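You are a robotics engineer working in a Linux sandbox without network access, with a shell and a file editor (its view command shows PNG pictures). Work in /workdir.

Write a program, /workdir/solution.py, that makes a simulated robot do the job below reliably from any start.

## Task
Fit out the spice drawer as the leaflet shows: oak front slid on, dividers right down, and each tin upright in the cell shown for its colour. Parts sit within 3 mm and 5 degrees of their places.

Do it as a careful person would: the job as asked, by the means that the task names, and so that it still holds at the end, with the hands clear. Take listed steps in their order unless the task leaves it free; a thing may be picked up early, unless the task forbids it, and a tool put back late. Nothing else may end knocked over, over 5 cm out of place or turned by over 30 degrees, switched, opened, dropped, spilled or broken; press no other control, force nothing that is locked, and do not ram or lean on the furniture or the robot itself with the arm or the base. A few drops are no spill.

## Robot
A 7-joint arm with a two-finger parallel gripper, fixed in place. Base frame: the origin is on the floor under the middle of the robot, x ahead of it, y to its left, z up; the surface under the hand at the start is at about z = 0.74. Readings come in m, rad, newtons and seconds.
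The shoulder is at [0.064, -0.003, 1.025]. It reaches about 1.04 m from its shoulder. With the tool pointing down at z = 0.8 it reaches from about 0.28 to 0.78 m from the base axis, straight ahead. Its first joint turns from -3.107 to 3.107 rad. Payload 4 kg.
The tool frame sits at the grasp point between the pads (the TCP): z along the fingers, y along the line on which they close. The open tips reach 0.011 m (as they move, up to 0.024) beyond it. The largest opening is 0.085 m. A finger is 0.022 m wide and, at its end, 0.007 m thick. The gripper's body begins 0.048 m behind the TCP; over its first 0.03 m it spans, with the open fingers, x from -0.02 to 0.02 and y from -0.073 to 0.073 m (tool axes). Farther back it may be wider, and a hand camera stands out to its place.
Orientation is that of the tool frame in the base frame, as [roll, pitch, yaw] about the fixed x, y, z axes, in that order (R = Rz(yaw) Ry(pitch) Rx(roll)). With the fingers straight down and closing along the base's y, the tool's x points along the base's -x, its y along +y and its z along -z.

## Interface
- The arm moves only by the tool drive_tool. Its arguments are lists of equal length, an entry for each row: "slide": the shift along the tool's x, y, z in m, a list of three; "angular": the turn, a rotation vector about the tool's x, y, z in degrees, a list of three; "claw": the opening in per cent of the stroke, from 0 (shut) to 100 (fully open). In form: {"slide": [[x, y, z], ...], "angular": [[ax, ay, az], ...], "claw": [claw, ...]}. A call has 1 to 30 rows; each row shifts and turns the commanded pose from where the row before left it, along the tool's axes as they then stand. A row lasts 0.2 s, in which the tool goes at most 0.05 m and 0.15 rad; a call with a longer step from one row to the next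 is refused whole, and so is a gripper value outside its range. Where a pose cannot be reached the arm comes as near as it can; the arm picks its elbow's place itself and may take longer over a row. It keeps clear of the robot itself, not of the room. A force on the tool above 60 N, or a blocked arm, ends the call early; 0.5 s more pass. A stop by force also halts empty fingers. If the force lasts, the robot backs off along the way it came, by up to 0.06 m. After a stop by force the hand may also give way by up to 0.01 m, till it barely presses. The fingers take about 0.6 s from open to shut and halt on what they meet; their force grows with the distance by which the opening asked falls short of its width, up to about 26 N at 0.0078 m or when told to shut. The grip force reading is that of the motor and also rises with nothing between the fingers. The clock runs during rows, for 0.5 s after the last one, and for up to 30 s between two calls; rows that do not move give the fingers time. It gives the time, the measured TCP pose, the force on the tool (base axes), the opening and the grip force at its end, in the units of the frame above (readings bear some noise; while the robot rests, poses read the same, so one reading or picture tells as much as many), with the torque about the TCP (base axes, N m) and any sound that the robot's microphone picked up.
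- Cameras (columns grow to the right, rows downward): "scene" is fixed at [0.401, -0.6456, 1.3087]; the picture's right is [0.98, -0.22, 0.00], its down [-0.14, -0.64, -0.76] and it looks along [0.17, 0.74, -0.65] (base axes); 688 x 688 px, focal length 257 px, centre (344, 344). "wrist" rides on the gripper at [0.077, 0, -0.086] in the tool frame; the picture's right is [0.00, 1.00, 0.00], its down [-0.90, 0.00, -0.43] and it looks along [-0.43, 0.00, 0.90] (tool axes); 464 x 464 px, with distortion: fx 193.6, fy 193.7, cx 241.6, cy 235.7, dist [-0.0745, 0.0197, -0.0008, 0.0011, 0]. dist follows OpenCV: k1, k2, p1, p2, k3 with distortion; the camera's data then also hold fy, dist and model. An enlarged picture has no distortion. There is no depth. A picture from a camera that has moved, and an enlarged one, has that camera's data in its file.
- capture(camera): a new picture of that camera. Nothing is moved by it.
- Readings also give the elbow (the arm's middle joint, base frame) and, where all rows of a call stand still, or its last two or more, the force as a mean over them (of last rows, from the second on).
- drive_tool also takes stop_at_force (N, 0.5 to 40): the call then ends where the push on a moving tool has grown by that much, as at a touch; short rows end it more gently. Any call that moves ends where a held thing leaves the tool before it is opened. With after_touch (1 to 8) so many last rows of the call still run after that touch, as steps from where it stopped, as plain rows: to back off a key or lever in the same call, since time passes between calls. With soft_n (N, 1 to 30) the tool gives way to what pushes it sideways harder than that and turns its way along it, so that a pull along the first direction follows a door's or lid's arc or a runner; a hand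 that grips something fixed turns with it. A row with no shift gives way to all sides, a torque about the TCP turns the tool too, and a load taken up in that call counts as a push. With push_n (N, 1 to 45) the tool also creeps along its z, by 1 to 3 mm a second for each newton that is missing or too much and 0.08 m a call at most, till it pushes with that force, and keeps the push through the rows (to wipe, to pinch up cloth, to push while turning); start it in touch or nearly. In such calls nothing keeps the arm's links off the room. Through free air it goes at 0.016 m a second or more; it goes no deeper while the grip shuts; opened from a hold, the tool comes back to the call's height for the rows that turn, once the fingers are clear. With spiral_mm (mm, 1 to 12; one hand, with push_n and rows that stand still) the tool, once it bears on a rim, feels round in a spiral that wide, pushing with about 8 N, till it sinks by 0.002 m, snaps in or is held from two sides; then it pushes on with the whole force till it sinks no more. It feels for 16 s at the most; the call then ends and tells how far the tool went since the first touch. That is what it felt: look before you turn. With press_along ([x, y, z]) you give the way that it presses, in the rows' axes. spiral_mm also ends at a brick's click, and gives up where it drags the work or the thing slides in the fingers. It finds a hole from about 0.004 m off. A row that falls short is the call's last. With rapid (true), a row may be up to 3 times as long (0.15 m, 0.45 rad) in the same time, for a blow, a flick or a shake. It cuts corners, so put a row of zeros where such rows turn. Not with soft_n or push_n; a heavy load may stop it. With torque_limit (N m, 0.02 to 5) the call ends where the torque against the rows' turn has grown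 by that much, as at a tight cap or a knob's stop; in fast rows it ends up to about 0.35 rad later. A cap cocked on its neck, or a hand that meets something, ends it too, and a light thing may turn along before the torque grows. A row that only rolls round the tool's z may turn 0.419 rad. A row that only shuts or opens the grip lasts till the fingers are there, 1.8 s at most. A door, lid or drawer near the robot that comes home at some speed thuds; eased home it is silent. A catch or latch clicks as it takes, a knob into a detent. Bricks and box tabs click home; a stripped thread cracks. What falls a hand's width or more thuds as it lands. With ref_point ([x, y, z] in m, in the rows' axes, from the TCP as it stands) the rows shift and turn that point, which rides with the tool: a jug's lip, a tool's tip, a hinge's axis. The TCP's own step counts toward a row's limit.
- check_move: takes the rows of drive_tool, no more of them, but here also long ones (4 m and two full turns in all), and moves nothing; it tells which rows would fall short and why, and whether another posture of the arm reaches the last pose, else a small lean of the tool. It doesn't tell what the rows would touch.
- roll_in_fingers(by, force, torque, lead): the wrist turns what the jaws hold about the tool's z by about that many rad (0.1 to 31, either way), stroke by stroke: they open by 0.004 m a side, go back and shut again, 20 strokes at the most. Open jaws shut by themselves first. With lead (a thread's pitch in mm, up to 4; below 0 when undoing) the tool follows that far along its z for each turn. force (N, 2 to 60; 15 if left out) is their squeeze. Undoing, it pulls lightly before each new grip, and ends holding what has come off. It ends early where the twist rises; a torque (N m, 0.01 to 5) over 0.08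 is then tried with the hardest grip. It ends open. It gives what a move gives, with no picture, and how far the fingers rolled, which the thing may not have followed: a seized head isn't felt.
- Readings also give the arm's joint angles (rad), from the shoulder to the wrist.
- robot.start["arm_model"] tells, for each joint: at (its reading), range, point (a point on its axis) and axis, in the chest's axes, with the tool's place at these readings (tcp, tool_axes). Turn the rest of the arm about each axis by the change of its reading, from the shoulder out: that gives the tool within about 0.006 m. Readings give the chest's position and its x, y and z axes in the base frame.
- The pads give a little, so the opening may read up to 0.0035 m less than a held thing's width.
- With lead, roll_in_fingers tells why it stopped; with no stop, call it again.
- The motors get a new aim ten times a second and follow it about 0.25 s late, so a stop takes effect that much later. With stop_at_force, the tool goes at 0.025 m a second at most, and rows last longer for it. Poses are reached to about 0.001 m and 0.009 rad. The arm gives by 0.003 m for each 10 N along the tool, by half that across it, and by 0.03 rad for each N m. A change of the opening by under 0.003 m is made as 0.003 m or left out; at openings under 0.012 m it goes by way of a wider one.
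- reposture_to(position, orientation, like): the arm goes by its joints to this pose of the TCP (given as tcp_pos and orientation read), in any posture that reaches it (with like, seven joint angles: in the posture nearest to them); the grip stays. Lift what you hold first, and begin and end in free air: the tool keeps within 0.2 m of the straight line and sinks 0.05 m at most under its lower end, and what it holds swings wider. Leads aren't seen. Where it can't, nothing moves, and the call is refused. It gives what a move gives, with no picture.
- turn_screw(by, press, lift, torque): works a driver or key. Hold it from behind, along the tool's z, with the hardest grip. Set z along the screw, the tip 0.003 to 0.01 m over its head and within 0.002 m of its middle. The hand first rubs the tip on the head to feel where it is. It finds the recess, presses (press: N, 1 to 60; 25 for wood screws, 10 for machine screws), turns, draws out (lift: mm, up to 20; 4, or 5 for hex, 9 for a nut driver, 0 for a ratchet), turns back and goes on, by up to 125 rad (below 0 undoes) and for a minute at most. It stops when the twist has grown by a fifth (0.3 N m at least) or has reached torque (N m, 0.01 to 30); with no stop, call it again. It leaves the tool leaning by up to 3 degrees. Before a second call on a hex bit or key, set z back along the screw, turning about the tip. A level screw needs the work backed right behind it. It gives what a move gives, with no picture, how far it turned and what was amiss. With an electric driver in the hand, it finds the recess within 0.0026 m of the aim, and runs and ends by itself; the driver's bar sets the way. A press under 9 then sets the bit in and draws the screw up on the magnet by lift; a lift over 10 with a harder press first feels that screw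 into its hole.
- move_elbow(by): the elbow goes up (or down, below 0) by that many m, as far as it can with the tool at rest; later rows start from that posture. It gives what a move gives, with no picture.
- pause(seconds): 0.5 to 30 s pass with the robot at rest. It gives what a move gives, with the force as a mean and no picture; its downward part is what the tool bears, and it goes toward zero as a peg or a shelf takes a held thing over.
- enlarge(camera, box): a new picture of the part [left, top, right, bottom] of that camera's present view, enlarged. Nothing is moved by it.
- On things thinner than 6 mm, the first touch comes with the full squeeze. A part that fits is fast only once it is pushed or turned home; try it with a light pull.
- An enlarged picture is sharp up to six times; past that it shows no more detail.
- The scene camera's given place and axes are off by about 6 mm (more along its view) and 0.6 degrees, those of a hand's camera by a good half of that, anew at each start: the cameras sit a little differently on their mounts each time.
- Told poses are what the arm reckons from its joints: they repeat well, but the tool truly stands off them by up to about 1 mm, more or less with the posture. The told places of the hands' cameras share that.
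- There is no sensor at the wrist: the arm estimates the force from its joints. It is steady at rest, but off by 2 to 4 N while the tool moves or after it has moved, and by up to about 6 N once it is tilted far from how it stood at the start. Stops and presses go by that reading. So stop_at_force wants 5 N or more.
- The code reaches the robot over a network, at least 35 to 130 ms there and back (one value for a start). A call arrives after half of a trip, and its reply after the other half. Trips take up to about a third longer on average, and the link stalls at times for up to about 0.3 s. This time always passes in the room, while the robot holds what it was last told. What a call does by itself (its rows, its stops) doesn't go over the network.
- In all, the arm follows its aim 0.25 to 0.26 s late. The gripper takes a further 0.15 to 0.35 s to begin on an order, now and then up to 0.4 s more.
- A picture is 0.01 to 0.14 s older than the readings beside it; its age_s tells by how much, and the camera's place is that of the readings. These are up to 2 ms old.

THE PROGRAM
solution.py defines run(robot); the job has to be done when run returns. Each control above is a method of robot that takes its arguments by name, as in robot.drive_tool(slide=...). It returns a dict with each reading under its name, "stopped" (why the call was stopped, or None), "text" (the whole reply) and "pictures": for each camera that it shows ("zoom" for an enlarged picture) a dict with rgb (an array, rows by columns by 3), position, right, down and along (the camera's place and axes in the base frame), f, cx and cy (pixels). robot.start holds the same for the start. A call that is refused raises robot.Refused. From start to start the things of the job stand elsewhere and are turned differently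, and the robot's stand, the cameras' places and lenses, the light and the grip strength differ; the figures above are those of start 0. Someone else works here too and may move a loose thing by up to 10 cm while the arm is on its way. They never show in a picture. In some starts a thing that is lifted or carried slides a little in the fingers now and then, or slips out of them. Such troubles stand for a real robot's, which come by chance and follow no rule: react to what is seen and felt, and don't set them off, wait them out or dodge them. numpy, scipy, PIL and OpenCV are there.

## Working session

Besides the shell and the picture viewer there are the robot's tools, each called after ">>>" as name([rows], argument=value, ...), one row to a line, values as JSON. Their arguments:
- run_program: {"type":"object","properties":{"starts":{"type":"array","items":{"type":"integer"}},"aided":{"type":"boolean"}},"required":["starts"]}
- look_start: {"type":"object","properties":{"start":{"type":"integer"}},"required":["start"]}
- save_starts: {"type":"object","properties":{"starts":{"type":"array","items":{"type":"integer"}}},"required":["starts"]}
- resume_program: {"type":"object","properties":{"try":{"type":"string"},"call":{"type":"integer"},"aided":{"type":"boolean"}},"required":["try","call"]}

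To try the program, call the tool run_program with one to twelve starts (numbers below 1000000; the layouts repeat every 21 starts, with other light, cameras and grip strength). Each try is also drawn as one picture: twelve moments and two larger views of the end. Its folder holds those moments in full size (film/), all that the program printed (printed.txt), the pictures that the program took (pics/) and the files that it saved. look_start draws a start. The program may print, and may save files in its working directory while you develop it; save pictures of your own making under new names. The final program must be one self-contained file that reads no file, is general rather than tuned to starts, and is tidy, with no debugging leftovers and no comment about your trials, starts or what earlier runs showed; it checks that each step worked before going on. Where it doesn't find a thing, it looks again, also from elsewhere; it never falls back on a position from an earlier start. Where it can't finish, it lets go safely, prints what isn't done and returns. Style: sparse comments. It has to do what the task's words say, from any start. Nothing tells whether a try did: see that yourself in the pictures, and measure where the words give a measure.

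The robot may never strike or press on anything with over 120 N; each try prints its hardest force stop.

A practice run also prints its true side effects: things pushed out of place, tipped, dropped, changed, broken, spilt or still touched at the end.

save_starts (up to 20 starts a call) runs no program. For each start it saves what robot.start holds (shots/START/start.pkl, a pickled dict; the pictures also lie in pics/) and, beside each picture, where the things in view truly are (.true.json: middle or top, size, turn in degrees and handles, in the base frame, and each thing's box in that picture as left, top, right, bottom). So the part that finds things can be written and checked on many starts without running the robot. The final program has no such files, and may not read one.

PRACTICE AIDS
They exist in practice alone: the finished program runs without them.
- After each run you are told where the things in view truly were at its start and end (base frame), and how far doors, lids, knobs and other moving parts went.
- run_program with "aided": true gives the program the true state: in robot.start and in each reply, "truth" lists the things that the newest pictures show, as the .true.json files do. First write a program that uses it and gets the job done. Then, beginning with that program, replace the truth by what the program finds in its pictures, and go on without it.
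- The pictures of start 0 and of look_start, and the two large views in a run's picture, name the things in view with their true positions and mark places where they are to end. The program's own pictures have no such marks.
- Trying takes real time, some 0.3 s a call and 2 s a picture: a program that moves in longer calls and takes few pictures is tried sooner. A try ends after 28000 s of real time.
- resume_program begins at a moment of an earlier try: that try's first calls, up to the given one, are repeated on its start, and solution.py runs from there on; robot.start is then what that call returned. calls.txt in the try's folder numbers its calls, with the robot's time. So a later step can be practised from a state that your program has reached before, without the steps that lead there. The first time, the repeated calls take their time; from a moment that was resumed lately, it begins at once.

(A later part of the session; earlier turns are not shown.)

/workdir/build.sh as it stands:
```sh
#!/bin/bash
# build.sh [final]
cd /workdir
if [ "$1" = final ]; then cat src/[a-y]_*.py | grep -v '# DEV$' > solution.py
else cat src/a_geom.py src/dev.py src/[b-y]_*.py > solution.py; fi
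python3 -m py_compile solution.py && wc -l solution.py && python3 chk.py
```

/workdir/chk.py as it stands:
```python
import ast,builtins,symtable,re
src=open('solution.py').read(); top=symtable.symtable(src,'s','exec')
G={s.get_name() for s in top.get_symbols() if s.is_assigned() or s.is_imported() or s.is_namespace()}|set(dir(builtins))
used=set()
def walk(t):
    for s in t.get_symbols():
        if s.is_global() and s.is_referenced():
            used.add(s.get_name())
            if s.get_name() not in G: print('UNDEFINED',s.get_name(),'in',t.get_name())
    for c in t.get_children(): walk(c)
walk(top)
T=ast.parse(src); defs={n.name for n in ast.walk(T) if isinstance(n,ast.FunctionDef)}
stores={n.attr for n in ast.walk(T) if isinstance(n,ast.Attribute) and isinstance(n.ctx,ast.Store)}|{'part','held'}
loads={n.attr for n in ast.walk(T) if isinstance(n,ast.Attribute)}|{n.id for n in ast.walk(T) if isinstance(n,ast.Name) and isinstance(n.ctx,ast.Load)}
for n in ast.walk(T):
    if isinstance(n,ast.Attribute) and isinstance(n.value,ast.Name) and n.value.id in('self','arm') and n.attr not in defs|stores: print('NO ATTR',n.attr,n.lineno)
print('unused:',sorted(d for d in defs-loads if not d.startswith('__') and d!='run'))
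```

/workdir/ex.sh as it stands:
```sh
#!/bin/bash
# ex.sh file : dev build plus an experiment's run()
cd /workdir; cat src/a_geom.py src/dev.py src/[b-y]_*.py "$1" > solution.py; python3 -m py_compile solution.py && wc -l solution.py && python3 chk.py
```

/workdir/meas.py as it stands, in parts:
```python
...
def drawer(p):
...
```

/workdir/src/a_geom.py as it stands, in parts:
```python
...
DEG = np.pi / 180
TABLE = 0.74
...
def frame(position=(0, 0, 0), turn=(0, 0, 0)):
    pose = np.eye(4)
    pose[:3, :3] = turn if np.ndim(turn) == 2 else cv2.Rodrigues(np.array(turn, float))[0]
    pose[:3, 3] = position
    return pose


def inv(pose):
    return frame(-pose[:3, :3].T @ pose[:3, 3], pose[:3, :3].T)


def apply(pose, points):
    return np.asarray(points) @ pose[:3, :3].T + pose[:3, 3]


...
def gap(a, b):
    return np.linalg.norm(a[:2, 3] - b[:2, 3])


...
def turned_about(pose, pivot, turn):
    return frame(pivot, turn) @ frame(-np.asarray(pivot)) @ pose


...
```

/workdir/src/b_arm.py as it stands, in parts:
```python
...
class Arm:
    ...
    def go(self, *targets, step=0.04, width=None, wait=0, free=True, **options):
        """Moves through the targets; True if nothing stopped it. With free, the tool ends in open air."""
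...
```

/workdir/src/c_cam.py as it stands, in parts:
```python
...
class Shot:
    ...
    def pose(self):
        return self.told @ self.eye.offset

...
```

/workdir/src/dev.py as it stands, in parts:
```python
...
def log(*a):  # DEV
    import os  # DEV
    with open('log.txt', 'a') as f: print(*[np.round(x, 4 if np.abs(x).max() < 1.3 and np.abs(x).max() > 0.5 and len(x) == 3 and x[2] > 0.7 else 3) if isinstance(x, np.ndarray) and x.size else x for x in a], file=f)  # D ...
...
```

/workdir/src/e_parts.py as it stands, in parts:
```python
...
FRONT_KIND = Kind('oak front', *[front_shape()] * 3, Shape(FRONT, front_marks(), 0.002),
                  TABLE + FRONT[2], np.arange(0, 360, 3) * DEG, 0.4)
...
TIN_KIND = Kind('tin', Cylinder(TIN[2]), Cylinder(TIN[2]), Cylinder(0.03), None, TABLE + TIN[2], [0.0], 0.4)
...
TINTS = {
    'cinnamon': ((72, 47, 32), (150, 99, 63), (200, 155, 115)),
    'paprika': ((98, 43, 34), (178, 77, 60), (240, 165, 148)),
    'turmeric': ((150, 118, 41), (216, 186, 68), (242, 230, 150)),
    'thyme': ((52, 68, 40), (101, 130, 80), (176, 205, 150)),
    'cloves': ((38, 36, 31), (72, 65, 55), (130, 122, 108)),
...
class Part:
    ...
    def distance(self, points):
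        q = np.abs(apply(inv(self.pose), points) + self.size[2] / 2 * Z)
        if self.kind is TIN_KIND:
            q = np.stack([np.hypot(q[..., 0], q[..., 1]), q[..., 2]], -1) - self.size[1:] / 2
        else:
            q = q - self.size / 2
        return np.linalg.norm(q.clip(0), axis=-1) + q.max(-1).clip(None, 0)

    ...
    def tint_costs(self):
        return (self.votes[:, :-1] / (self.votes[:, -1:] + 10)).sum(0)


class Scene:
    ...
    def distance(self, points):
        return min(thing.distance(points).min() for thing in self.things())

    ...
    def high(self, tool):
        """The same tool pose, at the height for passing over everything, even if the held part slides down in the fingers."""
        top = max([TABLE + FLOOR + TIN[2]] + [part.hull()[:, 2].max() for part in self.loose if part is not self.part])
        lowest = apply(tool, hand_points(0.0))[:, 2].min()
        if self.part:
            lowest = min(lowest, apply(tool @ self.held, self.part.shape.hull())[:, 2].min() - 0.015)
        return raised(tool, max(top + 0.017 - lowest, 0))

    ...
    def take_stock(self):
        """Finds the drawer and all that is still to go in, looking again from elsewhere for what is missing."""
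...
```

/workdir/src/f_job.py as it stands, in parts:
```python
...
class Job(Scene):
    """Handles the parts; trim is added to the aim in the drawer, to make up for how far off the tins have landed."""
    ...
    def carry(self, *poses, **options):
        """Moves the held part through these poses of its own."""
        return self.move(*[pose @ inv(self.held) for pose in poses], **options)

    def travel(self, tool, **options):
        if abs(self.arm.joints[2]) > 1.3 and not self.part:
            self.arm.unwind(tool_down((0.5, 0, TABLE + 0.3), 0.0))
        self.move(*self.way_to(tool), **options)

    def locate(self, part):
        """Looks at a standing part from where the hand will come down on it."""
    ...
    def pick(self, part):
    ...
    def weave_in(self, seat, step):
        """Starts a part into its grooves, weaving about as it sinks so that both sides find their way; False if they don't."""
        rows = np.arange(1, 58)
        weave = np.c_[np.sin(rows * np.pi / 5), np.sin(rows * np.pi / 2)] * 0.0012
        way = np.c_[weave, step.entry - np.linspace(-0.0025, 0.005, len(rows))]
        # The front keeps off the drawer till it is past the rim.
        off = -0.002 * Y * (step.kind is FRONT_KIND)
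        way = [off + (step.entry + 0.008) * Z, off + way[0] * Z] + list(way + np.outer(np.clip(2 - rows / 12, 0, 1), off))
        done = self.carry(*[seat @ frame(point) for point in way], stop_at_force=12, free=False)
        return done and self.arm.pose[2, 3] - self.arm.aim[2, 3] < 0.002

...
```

```bash
cd /workdir && cat dev/e16.py; cat > dev/e17.py <<'E'


def run(robot):
    """Dev: lays one tin down far from where it stood, and levels the front before it goes in."""
    job = Job(robot); arm = job.arm
    job.take_stock()
    rng = np.random.default_rng(int(abs(robot.start['tcp_pos'][0]) * 1e4) + 1)
    tins = [t for t in job.loose if t.kind is TIN_KIND]
    spots = [apply(job.drawer.pose, p) for p in ((0.47, 0.05, 0), (0.45, 0.14, 0), (0.0, -0.25, 0), (-0.5, -0.24, 0), (0.45, -0.22, 0))]
    spots = [np.r_[s[:2], TIN_KIND.height] for s in spots if job.distance(np.r_[s[:2], TABLE + 0.03][None]) > 0.09]
    spot = spots[rng.integers(len(spots))]
    far = [t for t in tins if gap(t.pose, frame(spot)) > 0.3]
    tin = min(far, key=lambda t: t.tint_costs()[4]) if rng.random() < 0.6 else far[rng.integers(len(far))]
    log('SPILL', spot, list(TINTS)[tin.tint_costs().argmin()])
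    job.locate(tin); job.pick(tin)
    base = frame(spot + 0.02 * Z, tin.pose[:3, :3])
    job.travel(base @ inv(job.held))
    job.carry(turned_about(base, base[:3, 3] - 0.04 * Z, arm.aim[:3, 1] * rng.choice([-1, 1]) * 36 * DEG))
    arm.go(width=0.07, wait=6, free=False)
    job.part, arm.load = None, np.zeros(3)
    arm.go(arm.aim @ frame(-0.04 * Z), step=0.02); arm.go(job.high(arm.aim))
    log('TROUBLE (made on purpose)', arm.t)
    orig, insert = job.fit_part, job.insert
    job.insert = lambda step, askew: insert(step, True)
    def fit_part(step):
        if step.kind is not FRONT_KIND: raise KeyboardInterrupt
        orig(step)
    job.fit_part = fit_part
    try: job.run()
    except KeyboardInterrupt: pass
E
./ex.sh dev/e17.py
```

```text
def run(robot):
    """Dev: misaims boards on purpose, so that one end catches; short divider 2 is let go while askew."""
    job = Job(robot); arm = job.arm
    job.review = lambda: None
    orig, weave, lower, seen = job.fit_part, job.weave_in, job.lower, Counter()
    def weave_in(seat, step):
        seen[step.name] += 1
        if seen[step.name] == 1 and step.name != 'short divider 4':
            sign = 1 if len(seen) % 2 else -1
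            log('MISAIM', step.name, sign)
            weave(seat @ frame(sign * 0.003 * X), step)
            if step.name == 'short divider 2':
                lower(raised(seat @ frame(sign * 0.003 * X), 0.027), 10)
                job.lower = lambda *a: (setattr(job, 'lower', lower), -0.004)[1]
                return True
            if step.name == 'short divider 1':
                lower(raised(seat @ frame(sign * 0.003 * X), 0.027), 10)
            if step.name == 'long divider':
                lower(raised(seat @ frame(sign * 0.003 * X), 0.0), 10)
            return False
        return weave(seat, step)
    def fit_part(step):
        if step.kind is TIN_KIND: raise KeyboardInterrupt
        orig(step)
    job.fit_part, job.weave_in = fit_part, weave_in
    try: job.run()
    except KeyboardInterrupt: pass
1798 solution.py
unused: []
```

>>> run_program(starts=[121,115,120,117])

```text
start 121: the program ran to its end; ended at 316 s after 129 calls; force stops 0; side effects: none; picture: runs/057_start121/film.png
truly, at the start (base frame, m): oak drawer front middle [0.737, -0.427, 0.786], turned 29.0 degrees; long divider middle [0.769, -0.155, 0.767], turned -83.0 degrees; short divider middle [0.703, -0.24, 0.767], turned -83.0 degrees; short divider middle [0.684, -0.089, 0.767], turned -83.0 degrees; short divider middle [0.741, -0.235, 0.767], turned -83.0 degrees; short divider middle [0.722, -0.084, 0.767], turned -83.0 degrees; cinnamon tin middle [0.614, 0.117, 0.782], turned -103.0 degrees; paprika tin middle [0.469, 0.026, 0.782], turned -105.0 degrees; turmeric tin middle [0.465, -0.557, 0.782], turned -118.0 degrees; thyme tin middle [0.686, 0.024, 0.782], turned -82.0 degrees; cloves tin middle [0.472, 0.103, 0.782], turned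 -63.0 degrees; ginger tin middle [0.637, -0.445, 0.782], turned -127.0 degrees; poppy seeds tin middle [0.714, 0.11, 0.782], turned -103.0 degrees; mace tin middle [0.611, -0.009, 0.782], turned -88.0 degrees; nutmeg tin middle [0.545, -0.578, 0.782], turned 175.0 degrees; juniper tin middle [0.514, -0.437, 0.782], turned -17.0 degrees
truly, at the end (base frame, m): oak drawer front middle [0.569, -0.378, 0.787], turned -90.0 degrees; short divider middle [0.703, -0.24, 0.767], turned -83.0 degrees; paprika tin middle [0.469, 0.026, 0.782], turned -105.0 degrees; turmeric tin middle [0.465, -0.557, 0.782], turned -118.0 degrees; ginger tin middle [0.637, -0.445, 0.782], turned -127.0 degrees; poppy seeds tin middle [0.435, -0.32, 0.782], turned 126.0 degrees; nutmeg tin middle [0.545, -0.578, 0.782], turned 175.0 degrees; juniper tin middle [0.463, -0.482, 0.782], turned -20.0 degrees; spice drawer box middle [0.569, -0.214, 0.769], turned -90.0 degrees; slotted divider stand middle [0.731, -0.16, 0.749], turned -83.0 degrees; small scone ring middle [0.488, -0.83, 0.757], turned 90.0 degrees

start 115: the program ran to its end; ended at 324 s after 135 calls; force stops 0; side effects: none; picture: runs/057_start115/film.png
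truly, at the start (base frame, m): oak drawer front middle [0.711, -0.399, 0.786], turned -7.0 degrees; long divider middle [0.746, -0.053, 0.767], turned -89.0 degrees; short divider middle [0.67, -0.13, 0.767], turned -89.0 degrees; short divider middle [0.669, 0.022, 0.767], turned -89.0 degrees; short divider middle [0.708, -0.129, 0.767], turned -89.0 degrees; short divider middle [0.707, 0.023, 0.767], turned -89.0 degrees; cinnamon tin middle [0.603, 0.206, 0.782], turned -89.0 degrees; paprika tin middle [0.425, 0.091, 0.782], turned -92.0 degrees; turmeric tin middle [0.513, -0.486, 0.782], turned -43.0 degrees; thyme tin middle [0.688, 0.135, 0.782], turned -73.0 degrees; cloves tin middle [0.431, 0.202, 0.782], turned -33.0 degrees; ginger tin middle [0.624, -0.356, 0.782], turned -40.0 degrees; poppy seeds tin middle [0.794, 0.201, 0.782], turned -141.0 degrees; mace tin middle [0.609, 0.102, 0.782], turned -81.0 degrees; nutmeg tin middle [0.539, -0.39, 0.782], turned -86.0 degrees; juniper tin middle [0.435, -0.365, 0.782], turned -53.0 degrees
truly, at the end (base frame, m): oak drawer front middle [0.568, -0.276, 0.787], turned -90.0 degrees; long divider middle [0.746, -0.053, 0.767], turned -89.0 degrees; short divider middle [0.67, -0.13, 0.767], turned -89.0 degrees; short divider middle [0.708, -0.129, 0.767], turned -89.0 degrees; cinnamon tin middle [0.603, 0.206, 0.782], turned -89.0 degrees; paprika tin middle [0.425, 0.091, 0.782], turned -92.0 degrees; turmeric tin middle [0.513, -0.486, 0.782], turned -43.0 degrees; cloves tin middle [0.646, -0.565, 0.782], turned 148.0 degrees; ginger tin middle [0.624, -0.356, 0.782], turned -40.0 degrees; poppy seeds tin middle [0.794, 0.201, 0.782], turned -141.0 degrees; mace tin middle [0.609, 0.102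, 0.782], turned -81.0 degrees; nutmeg tin middle [0.539, -0.39, 0.782], turned -86.0 degrees; juniper tin middle [0.435, -0.365, 0.782], turned -53.0 degrees; spice drawer box middle [0.568, -0.112, 0.769], turned -90.0 degrees; slotted divider stand middle [0.708, -0.053, 0.749], turned -89.0 degrees; leaflet middle [0.894, -0.14, 0.873], turned -91.0 degrees

start 120: the program ran to its end; ended at 185 s after 98 calls; force stops 0; side effects: none; picture: runs/057_start120/film.png
truly, at the start (base frame, m): oak drawer front middle [0.747, -0.422, 0.786], turned -8.0 degrees; long divider middle [0.754, -0.177, 0.767], turned -84.0 degrees; short divider middle [0.687, -0.26, 0.767], turned -84.0 degrees; short divider middle [0.671, -0.109, 0.767], turned -84.0 degrees; short divider middle [0.724, -0.256, 0.767], turned -84.0 degrees; short divider middle [0.708, -0.105, 0.767], turned -84.0 degrees; cinnamon tin middle [0.626, 0.149, 0.782], turned -103.0 degrees; paprika tin middle [0.436, 0.009, 0.782], turned -111.0 degrees; turmeric tin middle [0.505, -0.549, 0.782], turned -101.0 degrees; thyme tin middle [0.72, 0.02, 0.782], turned -81.0 degrees; cloves tin middle [0.546, 0.017, 0.782], turned -56.0 degrees; ginger tin middle [0.619, -0.459, 0.782], turned -145.0 degrees; poppy seeds tin middle [0.719, 0.113, 0.782], turned -132.0 degrees; mace tin middle [0.643, 0.029, 0.782], turned -70.0 degrees; nutmeg tin middle [0.66, -0.555, 0.782], turned -81.0 degrees; juniper tin middle [0.452, -0.472, 0.782], turned -82.0 degrees
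truly, at the end (base frame, m): oak drawer front middle [0.569, -0.378, 0.787], turned -90.0 degrees; long divider middle [0.754, -0.177, 0.767], turned -84.0 degrees; short divider middle [0.687, -0.26, 0.767], turned -84.0 degrees; short divider middle [0.671, -0.109, 0.767], turned -84.0 degrees; short divider middle [0.708, -0.105, 0.767], turned -84.0 degrees; cinnamon tin middle [0.626, 0.149, 0.782], turned -103.0 degrees; paprika tin middle [0.436, 0.009, 0.782], turned -111.0 degrees; turmeric tin middle [0.505, -0.549, 0.782], turned -101.0 degrees; thyme tin middle [0.72, 0.02, 0.782], turned -81.0 degrees; cloves tin middle [0.682, -0.649, 0.782], turned -89.0 degrees; ginger tin middle [0.619, -0.459, 0.782], turned -145.0 degrees; poppy seeds tin middle [0.719, 0.113, 0.782], turned -132.0 degrees; mace tin middle [0.643, 0.029, 0.782], turned -70.0 degrees; nutmeg tin middle [0.66, -0.549, 0.782], turned -78.0 degrees; juniper tin middle [0.452, -0.472, 0.782], turned -82.0 degrees; spice drawer box middle [0.569, -0.214, 0.769], turned -90.0 degrees

start 117: the program ran to its end; ended at 343 s after 143 calls; force stops 0; side effects: none; picture: runs/057_start117/film.png
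truly, at the start (base frame, m): oak drawer front middle [0.704, -0.428, 0.786], turned -3.0 degrees; long divider middle [0.779, -0.141, 0.767], turned -83.0 degrees; short divider middle [0.713, -0.226, 0.767], turned -83.0 degrees; short divider middle [0.695, -0.075, 0.767], turned -83.0 degrees; short divider middle [0.751, -0.221, 0.767], turned -83.0 degrees; short divider middle [0.732, -0.07, 0.767], turned -83.0 degrees; cinnamon tin middle [0.488, 0.058, 0.782], turned -96.0 degrees; paprika tin middle [0.425, -0.026, 0.782], turned -81.0 degrees; turmeric tin middle [0.517, -0.544, 0.782], turned -107.0 degrees; thyme tin middle [0.686, 0.069, 0.782], turned -65.0 degrees; cloves tin middle [0.599, 0.18, 0.782], turned -89.0 degrees; ginger tin middle [0.641, -0.369, 0.782], turned -170.0 degrees; poppy seeds tin middle [0.753, 0.144, 0.782], turned 99.0 degrees; mace tin middle [0.608, 0.085, 0.782], turned -90.0 degrees; nutmeg tin middle [0.572, -0.451, 0.782], turned -69.0 degrees; juniper tin middle [0.462, -0.417, 0.782], turned -54.0 degrees
truly, at the end (base frame, m): oak drawer front middle [0.568, -0.328, 0.787], turned -90.0 degrees; long divider middle [0.779, -0.141, 0.767], turned -83.0 degrees; short divider middle [0.713, -0.226, 0.767], turned -83.0 degrees; short divider middle [0.695, -0.075, 0.767], turned -83.0 degrees; short divider middle [0.751, -0.221, 0.767], turned -83.0 degrees; short divider middle [0.732, -0.07, 0.767], turned -83.0 degrees; cinnamon tin middle [0.488, 0.058, 0.782], turned -96.0 degrees; paprika tin middle [0.425, -0.026, 0.782], turned -81.0 degrees; turmeric tin middle [0.517, -0.544, 0.782], turned -107.0 degrees; thyme tin middle [0.686, 0.069, 0.782], turned -65.0 degrees; cloves tin middle [0.611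, -0.565, 0.782], turned -4.0 degrees; ginger tin middle [0.641, -0.369, 0.782], turned -170.0 degrees; poppy seeds tin middle [0.753, 0.144, 0.782], turned 99.0 degrees; mace tin middle [0.608, 0.085, 0.782], turned -90.0 degrees; nutmeg tin middle [0.572, -0.451, 0.782], turned -69.0 degrees; juniper tin middle [0.462, -0.417, 0.782], turned -54.0 degrees
```

```bash
cd /workdir && for s in 121 115 120 117; do echo "=== $s"; cat runs/057_start$s/printed.txt; grep -vE '^   (go|shot)|^  part|^find|^== (survey|drawer)' runs/057_start$s/log.txt | awk '/^near/{n=$0; getline; if ($2>0.27) print n, $0; next} {print}' | cut -c1-150 | sed -n '/SPILL/,$p' | grep -vE '^(== |grasp|pre |rack|drawer far)'; done
```

```text
=== 121
SPILL [ 0.6181 -0.6807  0.825 ] poppy seed
TROUBLE (made on purpose) 80.9
closer tin [0.4722 0.1022 0.8252] 0.0 0.49
closer tin [ 0.8383 -0.0675  0.825 ] 0.0 0.16
near tin [ 0.2234 -0.1886  0.7954] 93 85 support 0.35 square 0.00 None   final 0.30
near tin [ 0.2194 -0.1001  0.7891] 90 77 support 0.37 square 0.00 None   final 0.31
near tin [0.222  0.3004 0.792 ] -75 75 support 0.33 square 0.00 None   final 0.28
near tin [ 0.4871 -0.7777  0.7841] -86 61 support 0.41 square 0.00 None   final 0.34
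near tin [ 0.6039 -0.6925  0.7647] -19 89 support 0.64 square 0.64 None   final 0.67
near tin [ 0.8336 -0.3699  0.7793] -92 93 support 0.35 square 0.29 None   final 0.34
near tin [0.7245 0.2439 0.7657] 0 88 support 0.29 square 0.27 None   final 0.29
near tin [0.6882 0.6991 0.7847] 86 59 support 0.36 square 0.00 None   final 0.30
near tin [ 0.6044 -0.6929  0.7634] -11 90 support 0.62 square 0.61 None   final 0.71
aside [ 0.435 -0.32   0.825] 0.0 lean (array([ 0.6545, -0.    ,  0.    ]), np.float64(-0.8533371604332167))
lower left 11.9
near tin [ 0.4352 -0.3207  0.7836] 0 0 support 0.62 square 0.54 None   final 0.75
hold [-0.333  0.039 -0.017] [0.015 0.004 0.02 ] 0.41
lower left 17.7
level 5.7
hold [ 0.43   0.209 -0.026] [0.019 0.006 0.105] 0.46
drawer now [0.243 0.147 0.   ] [-0.    -0.     0.023] 0.71
lower left -0.3
press left -0.4
drawer now [0.645 0.497 0.   ] [-0.    -0.     0.271] 0.73
inspect oak front [-0.276  1.38 ] 0.42
=== 115
SPILL [ 0.6182 -0.579   0.825 ] cloves
TROUBLE (made on purpose) 77.9
closer tin [ 0.6093 -0.6953  0.825 ] 0.0 0.09
closer tin [ 0.6223 -0.688   0.825 ] 0.0 0.14
closer tin [0.8419 0.4439 0.825 ] 0.0 0.09
near tin [ 0.3454 -0.6848  0.7841] -86 64 support 0.39 square 0.00 None   final 0.32
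near tin [ 0.2912 -0.6109  0.7865] 172 63 support 0.34 square 0.00 None   final 0.28
near tin [ 0.2202 -0.2193  0.79  ] -75 72 support 0.34 square 0.00 None   final 0.29
near tin [0.2246 0.2151 0.8006] -86 65 support 0.35 square 0.00 None   final 0.29
near tin [0.2935 0.4975 0.7856] -171 61 support 0.32 square 0.00 None   final 0.28
near tin [0.2927 0.6784 0.7835] 172 60 support 0.35 square 0.00 None   final 0.30
near tin [ 0.4148 -0.664   0.79  ] 180 76 support 0.37 square 0.00 None   final 0.31
near tin [ 0.6212 -0.7146  0.7885] -90 147 support 0.38 square 0.00 None   final 0.32
near tin [ 0.5896 -0.5729  0.7629] -177 88 support 0.54 square 0.52 None   final 0.54
near tin [ 0.5903 -0.5738  0.7642] 1 89 support 0.61 square 0.58 None   final 0.69
aside [ 0.645 -0.565  0.825] 0.0 lean (array([-0.    , -0.9163,  0.    ]), np.float64(-2.366101684315133))
lower left 11.6
near tin [ 0.646  -0.5642  0.7838] -180 0 support 0.52 square 0.48 None   final 0.66
hold [-0.894 -0.177  0.012] [-0.001 -0.003 -0.076] 0.37
lower left 11.9
level -0.1
hold [-0.873 -0.402 -0.056] [-0.     0.004 -0.054] 0.59
drawer now [-0.082 -0.559 -0.   ] [0.   0.   0.04] 0.64
lower left -0.3
press left -0.3
drawer now [-1.376  0.234  0.   ] [ 0.    -0.    -0.016] 0.73
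inspect oak front [-0.282 -1.261] 0.33
=== 120
SPILL [ 0.7084 -0.6612  0.825 ] cloves
TROUBLE (made on purpose) 86.0
closer tin [0.6274 0.1482 0.825 ] 0.0 0.53
hold [0.468 0.15  0.001] [ 0.    -0.001  0.044] 0.42
lower left 15.8
level 3.8
hold [-0.663  0.253 -0.001] [0.    0.    0.085] 0.4
drawer now [ 0.222 -0.195  0.   ] [0.    0.    0.011] 0.69
lower left -0.3
press left 0.2
drawer now [1.546 0.595 0.   ] [ 0.    -0.     0.117] 0.71
inspect oak front [-0.35   1.045] 0.31
=== 117
SPILL [ 0.6171 -0.631   0.825 ] cloves
TROUBLE (made on purpose) 74.9
closer tin [ 0.6217 -0.7345  0.825 ] 0.0 0.21
closer tin [0.8172 0.3947 0.825 ] 0.0 0.1
closer tin [ 0.6127 -0.736   0.825 ] 0.0 0.13
closer short divider [ 0.7126 -0.2271  0.7892] 0.0 0.69
near tin [ 0.3392 -0.7092  0.7909] -150 148 support 0.35 square 0.00 None   final 0.29
near tin [ 0.3776 -0.1653  0.7642] 0 83 support 0.37 square 0.26 None   final 0.31
near tin [0.2922 0.1154 0.7859] -171 60 support 0.33 square 0.00 None   final 0.28
near tin [0.2922 0.1154 0.7859] -171 60 support 0.33 square 0.00 None   final 0.28
near tin [0.2918 0.4164 0.7839] -171 62 support 0.36 square 0.00 None   final 0.30
near tin [0.2914 0.4363 0.7835] -171 62 support 0.32 square 0.00 None   final 0.28
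near tin [0.3096 0.6406 0.7796] 45 87 support 0.30 square 0.28 None   final 0.29
near tin [0.5024 0.4914 0.7811] -117 88 support 0.36 square 0.31 None   final 0.35
near tin [ 0.5847 -0.6294  0.7639] 180 91 support 0.57 square 0.58 None   final 0.59
near tin [ 0.5847 -0.6294  0.7639] 180 91 support 0.57 square 0.58 None   final 0.59
near tin [ 0.5401 -0.0233  0.7656] -1 86 support 0.29 square 0.27 None   final 0.28
near tin [ 0.5861 -0.6298  0.7633] 1 90 support 0.44 square 0.43 None   final 0.58
aside [ 0.61  -0.565  0.825] 0.0 lean (array([-0.6322,  0.1694,  0.    ]), np.float64(2.100113326925565))
lower left 12.8
near tin [ 0.6097 -0.5656  0.7837] 75 1 support 0.46 square 0.42 None   final 0.64
hold [0.686 0.049 0.006] [ 0.007 -0.     0.022] 0.39
lower left 11.6
level -0.4
hold [0.44  0.18  0.012] [ 0.011 -0.     0.07 ] 0.59
drawer now [-0.145  0.09   0.   ] [-0.    -0.    -0.083] 0.69
lower left -0.4
press left -0.2
drawer now [1.508 0.352 0.   ] [-0.    -0.     0.099] 0.74
inspect oak front [-0.333  1.146] 0.37
```

```bash
cd /workdir && sed -i 's|np.clip(2 - rows / 12, 0, 1)|np.clip(1.5 - rows / 12, 0, 1)|' src/f_job.py && ./build.sh final && diff final_053.py solution.py; cp solution.py final_058.py
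```

```text
1711 solution.py
unused: []
1046,1050c1046,1051
<         if score > 0.3:
<             part.pose, part.shape = found.pose, found.shape
<             if part.kind is TIN_KIND:
<                 part.learn_tint(shots)
<         return score > 0.3
---
>         if score < (0.35 if part.kind is TIN_KIND else 0.3):
>             return False
>         part.pose, part.shape = found.pose, found.shape
>         if part.kind is TIN_KIND:
>             part.learn_tint(shots)
>         return True
1062,1063c1063,1066
<             spots = lattice(np.arange(0.35, 0.85, 0.15), np.arange(-0.525, 0.55, 0.15), [TIN_KIND.height])
<             found = sorted((self.part_near(shots, Part(TIN_KIND, frame(spot)), 0.08) for spot in spots), key=lambda f: -f[1])
---
>             spots = lattice(np.arange(0.3, 0.8, 0.15), np.arange(-0.7, 0.7, 0.15), [TIN_KIND.height])
>             found = [self.part_near(shots, Part(TIN_KIND, frame(spot)), 0.08) for spot in spots]
>             # A tin that has rolled away most likely lies flat on the table.
>             found.sort(key=lambda f: 5 * abs(f[0].middle()[2] - TABLE - TIN[0] / 2) - f[1])
1512c1515
<         """Presses the held part onto something flat, which sets it straight in the fingers."""
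---
>         """Presses the held part onto the drawer's rim, which sets it straight in the fingers."""
1515c1518
<             rest = self.drawer.pose @ frame(0.02 * X) @ place
---
>             rest = self.drawer.pose @ frame((2 * PITCH, 0, size[2]), place[:3, :3])
1532c1535
<         way = [off + (step.entry + 0.008) * Z, off + way[0] * Z] + list(way + np.outer(np.clip(1 - rows / 12, 0, 1), off))
---
>         way = [off + (step.entry + 0.008) * Z, off + way[0] * Z] + list(way + np.outer(np.clip(1.5 - rows / 12, 0, 1), off))
1590a1594,1596
>         if step.kind is TIN_KIND and score < 0.3:
>             corners = [seat.pose @ frame(shift) for shift in lattice((-0.003, 0.003), (-0.003, 0.003), [0])]
>             pose, score = best_fit([shot], shape, [pose] + corners, (0.003, 0.003, 0, 0, 0, 0.01))
1679,1682c1685,1689
<         while True:
<             # Tins don't depend on each other, so one that fails for good is left out.
<             steps = [step for step in self.todo if setbacks[step.name] < 6 or step.kind is not TIN_KIND]
<             if not steps or setbacks[steps[0].name] >= 6:
---
>         while self.todo:
>             # Tins don't depend on each other, so one that keeps failing waits till the others are in.
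>             steps = self.todo if self.todo[0].kind is TIN_KIND else self.todo[:1]
>             step = min(steps, key=lambda step: max(setbacks[step.name], 5))
>             if setbacks[step.name] >= 9:
1684d1690
<             step = steps[0]
```

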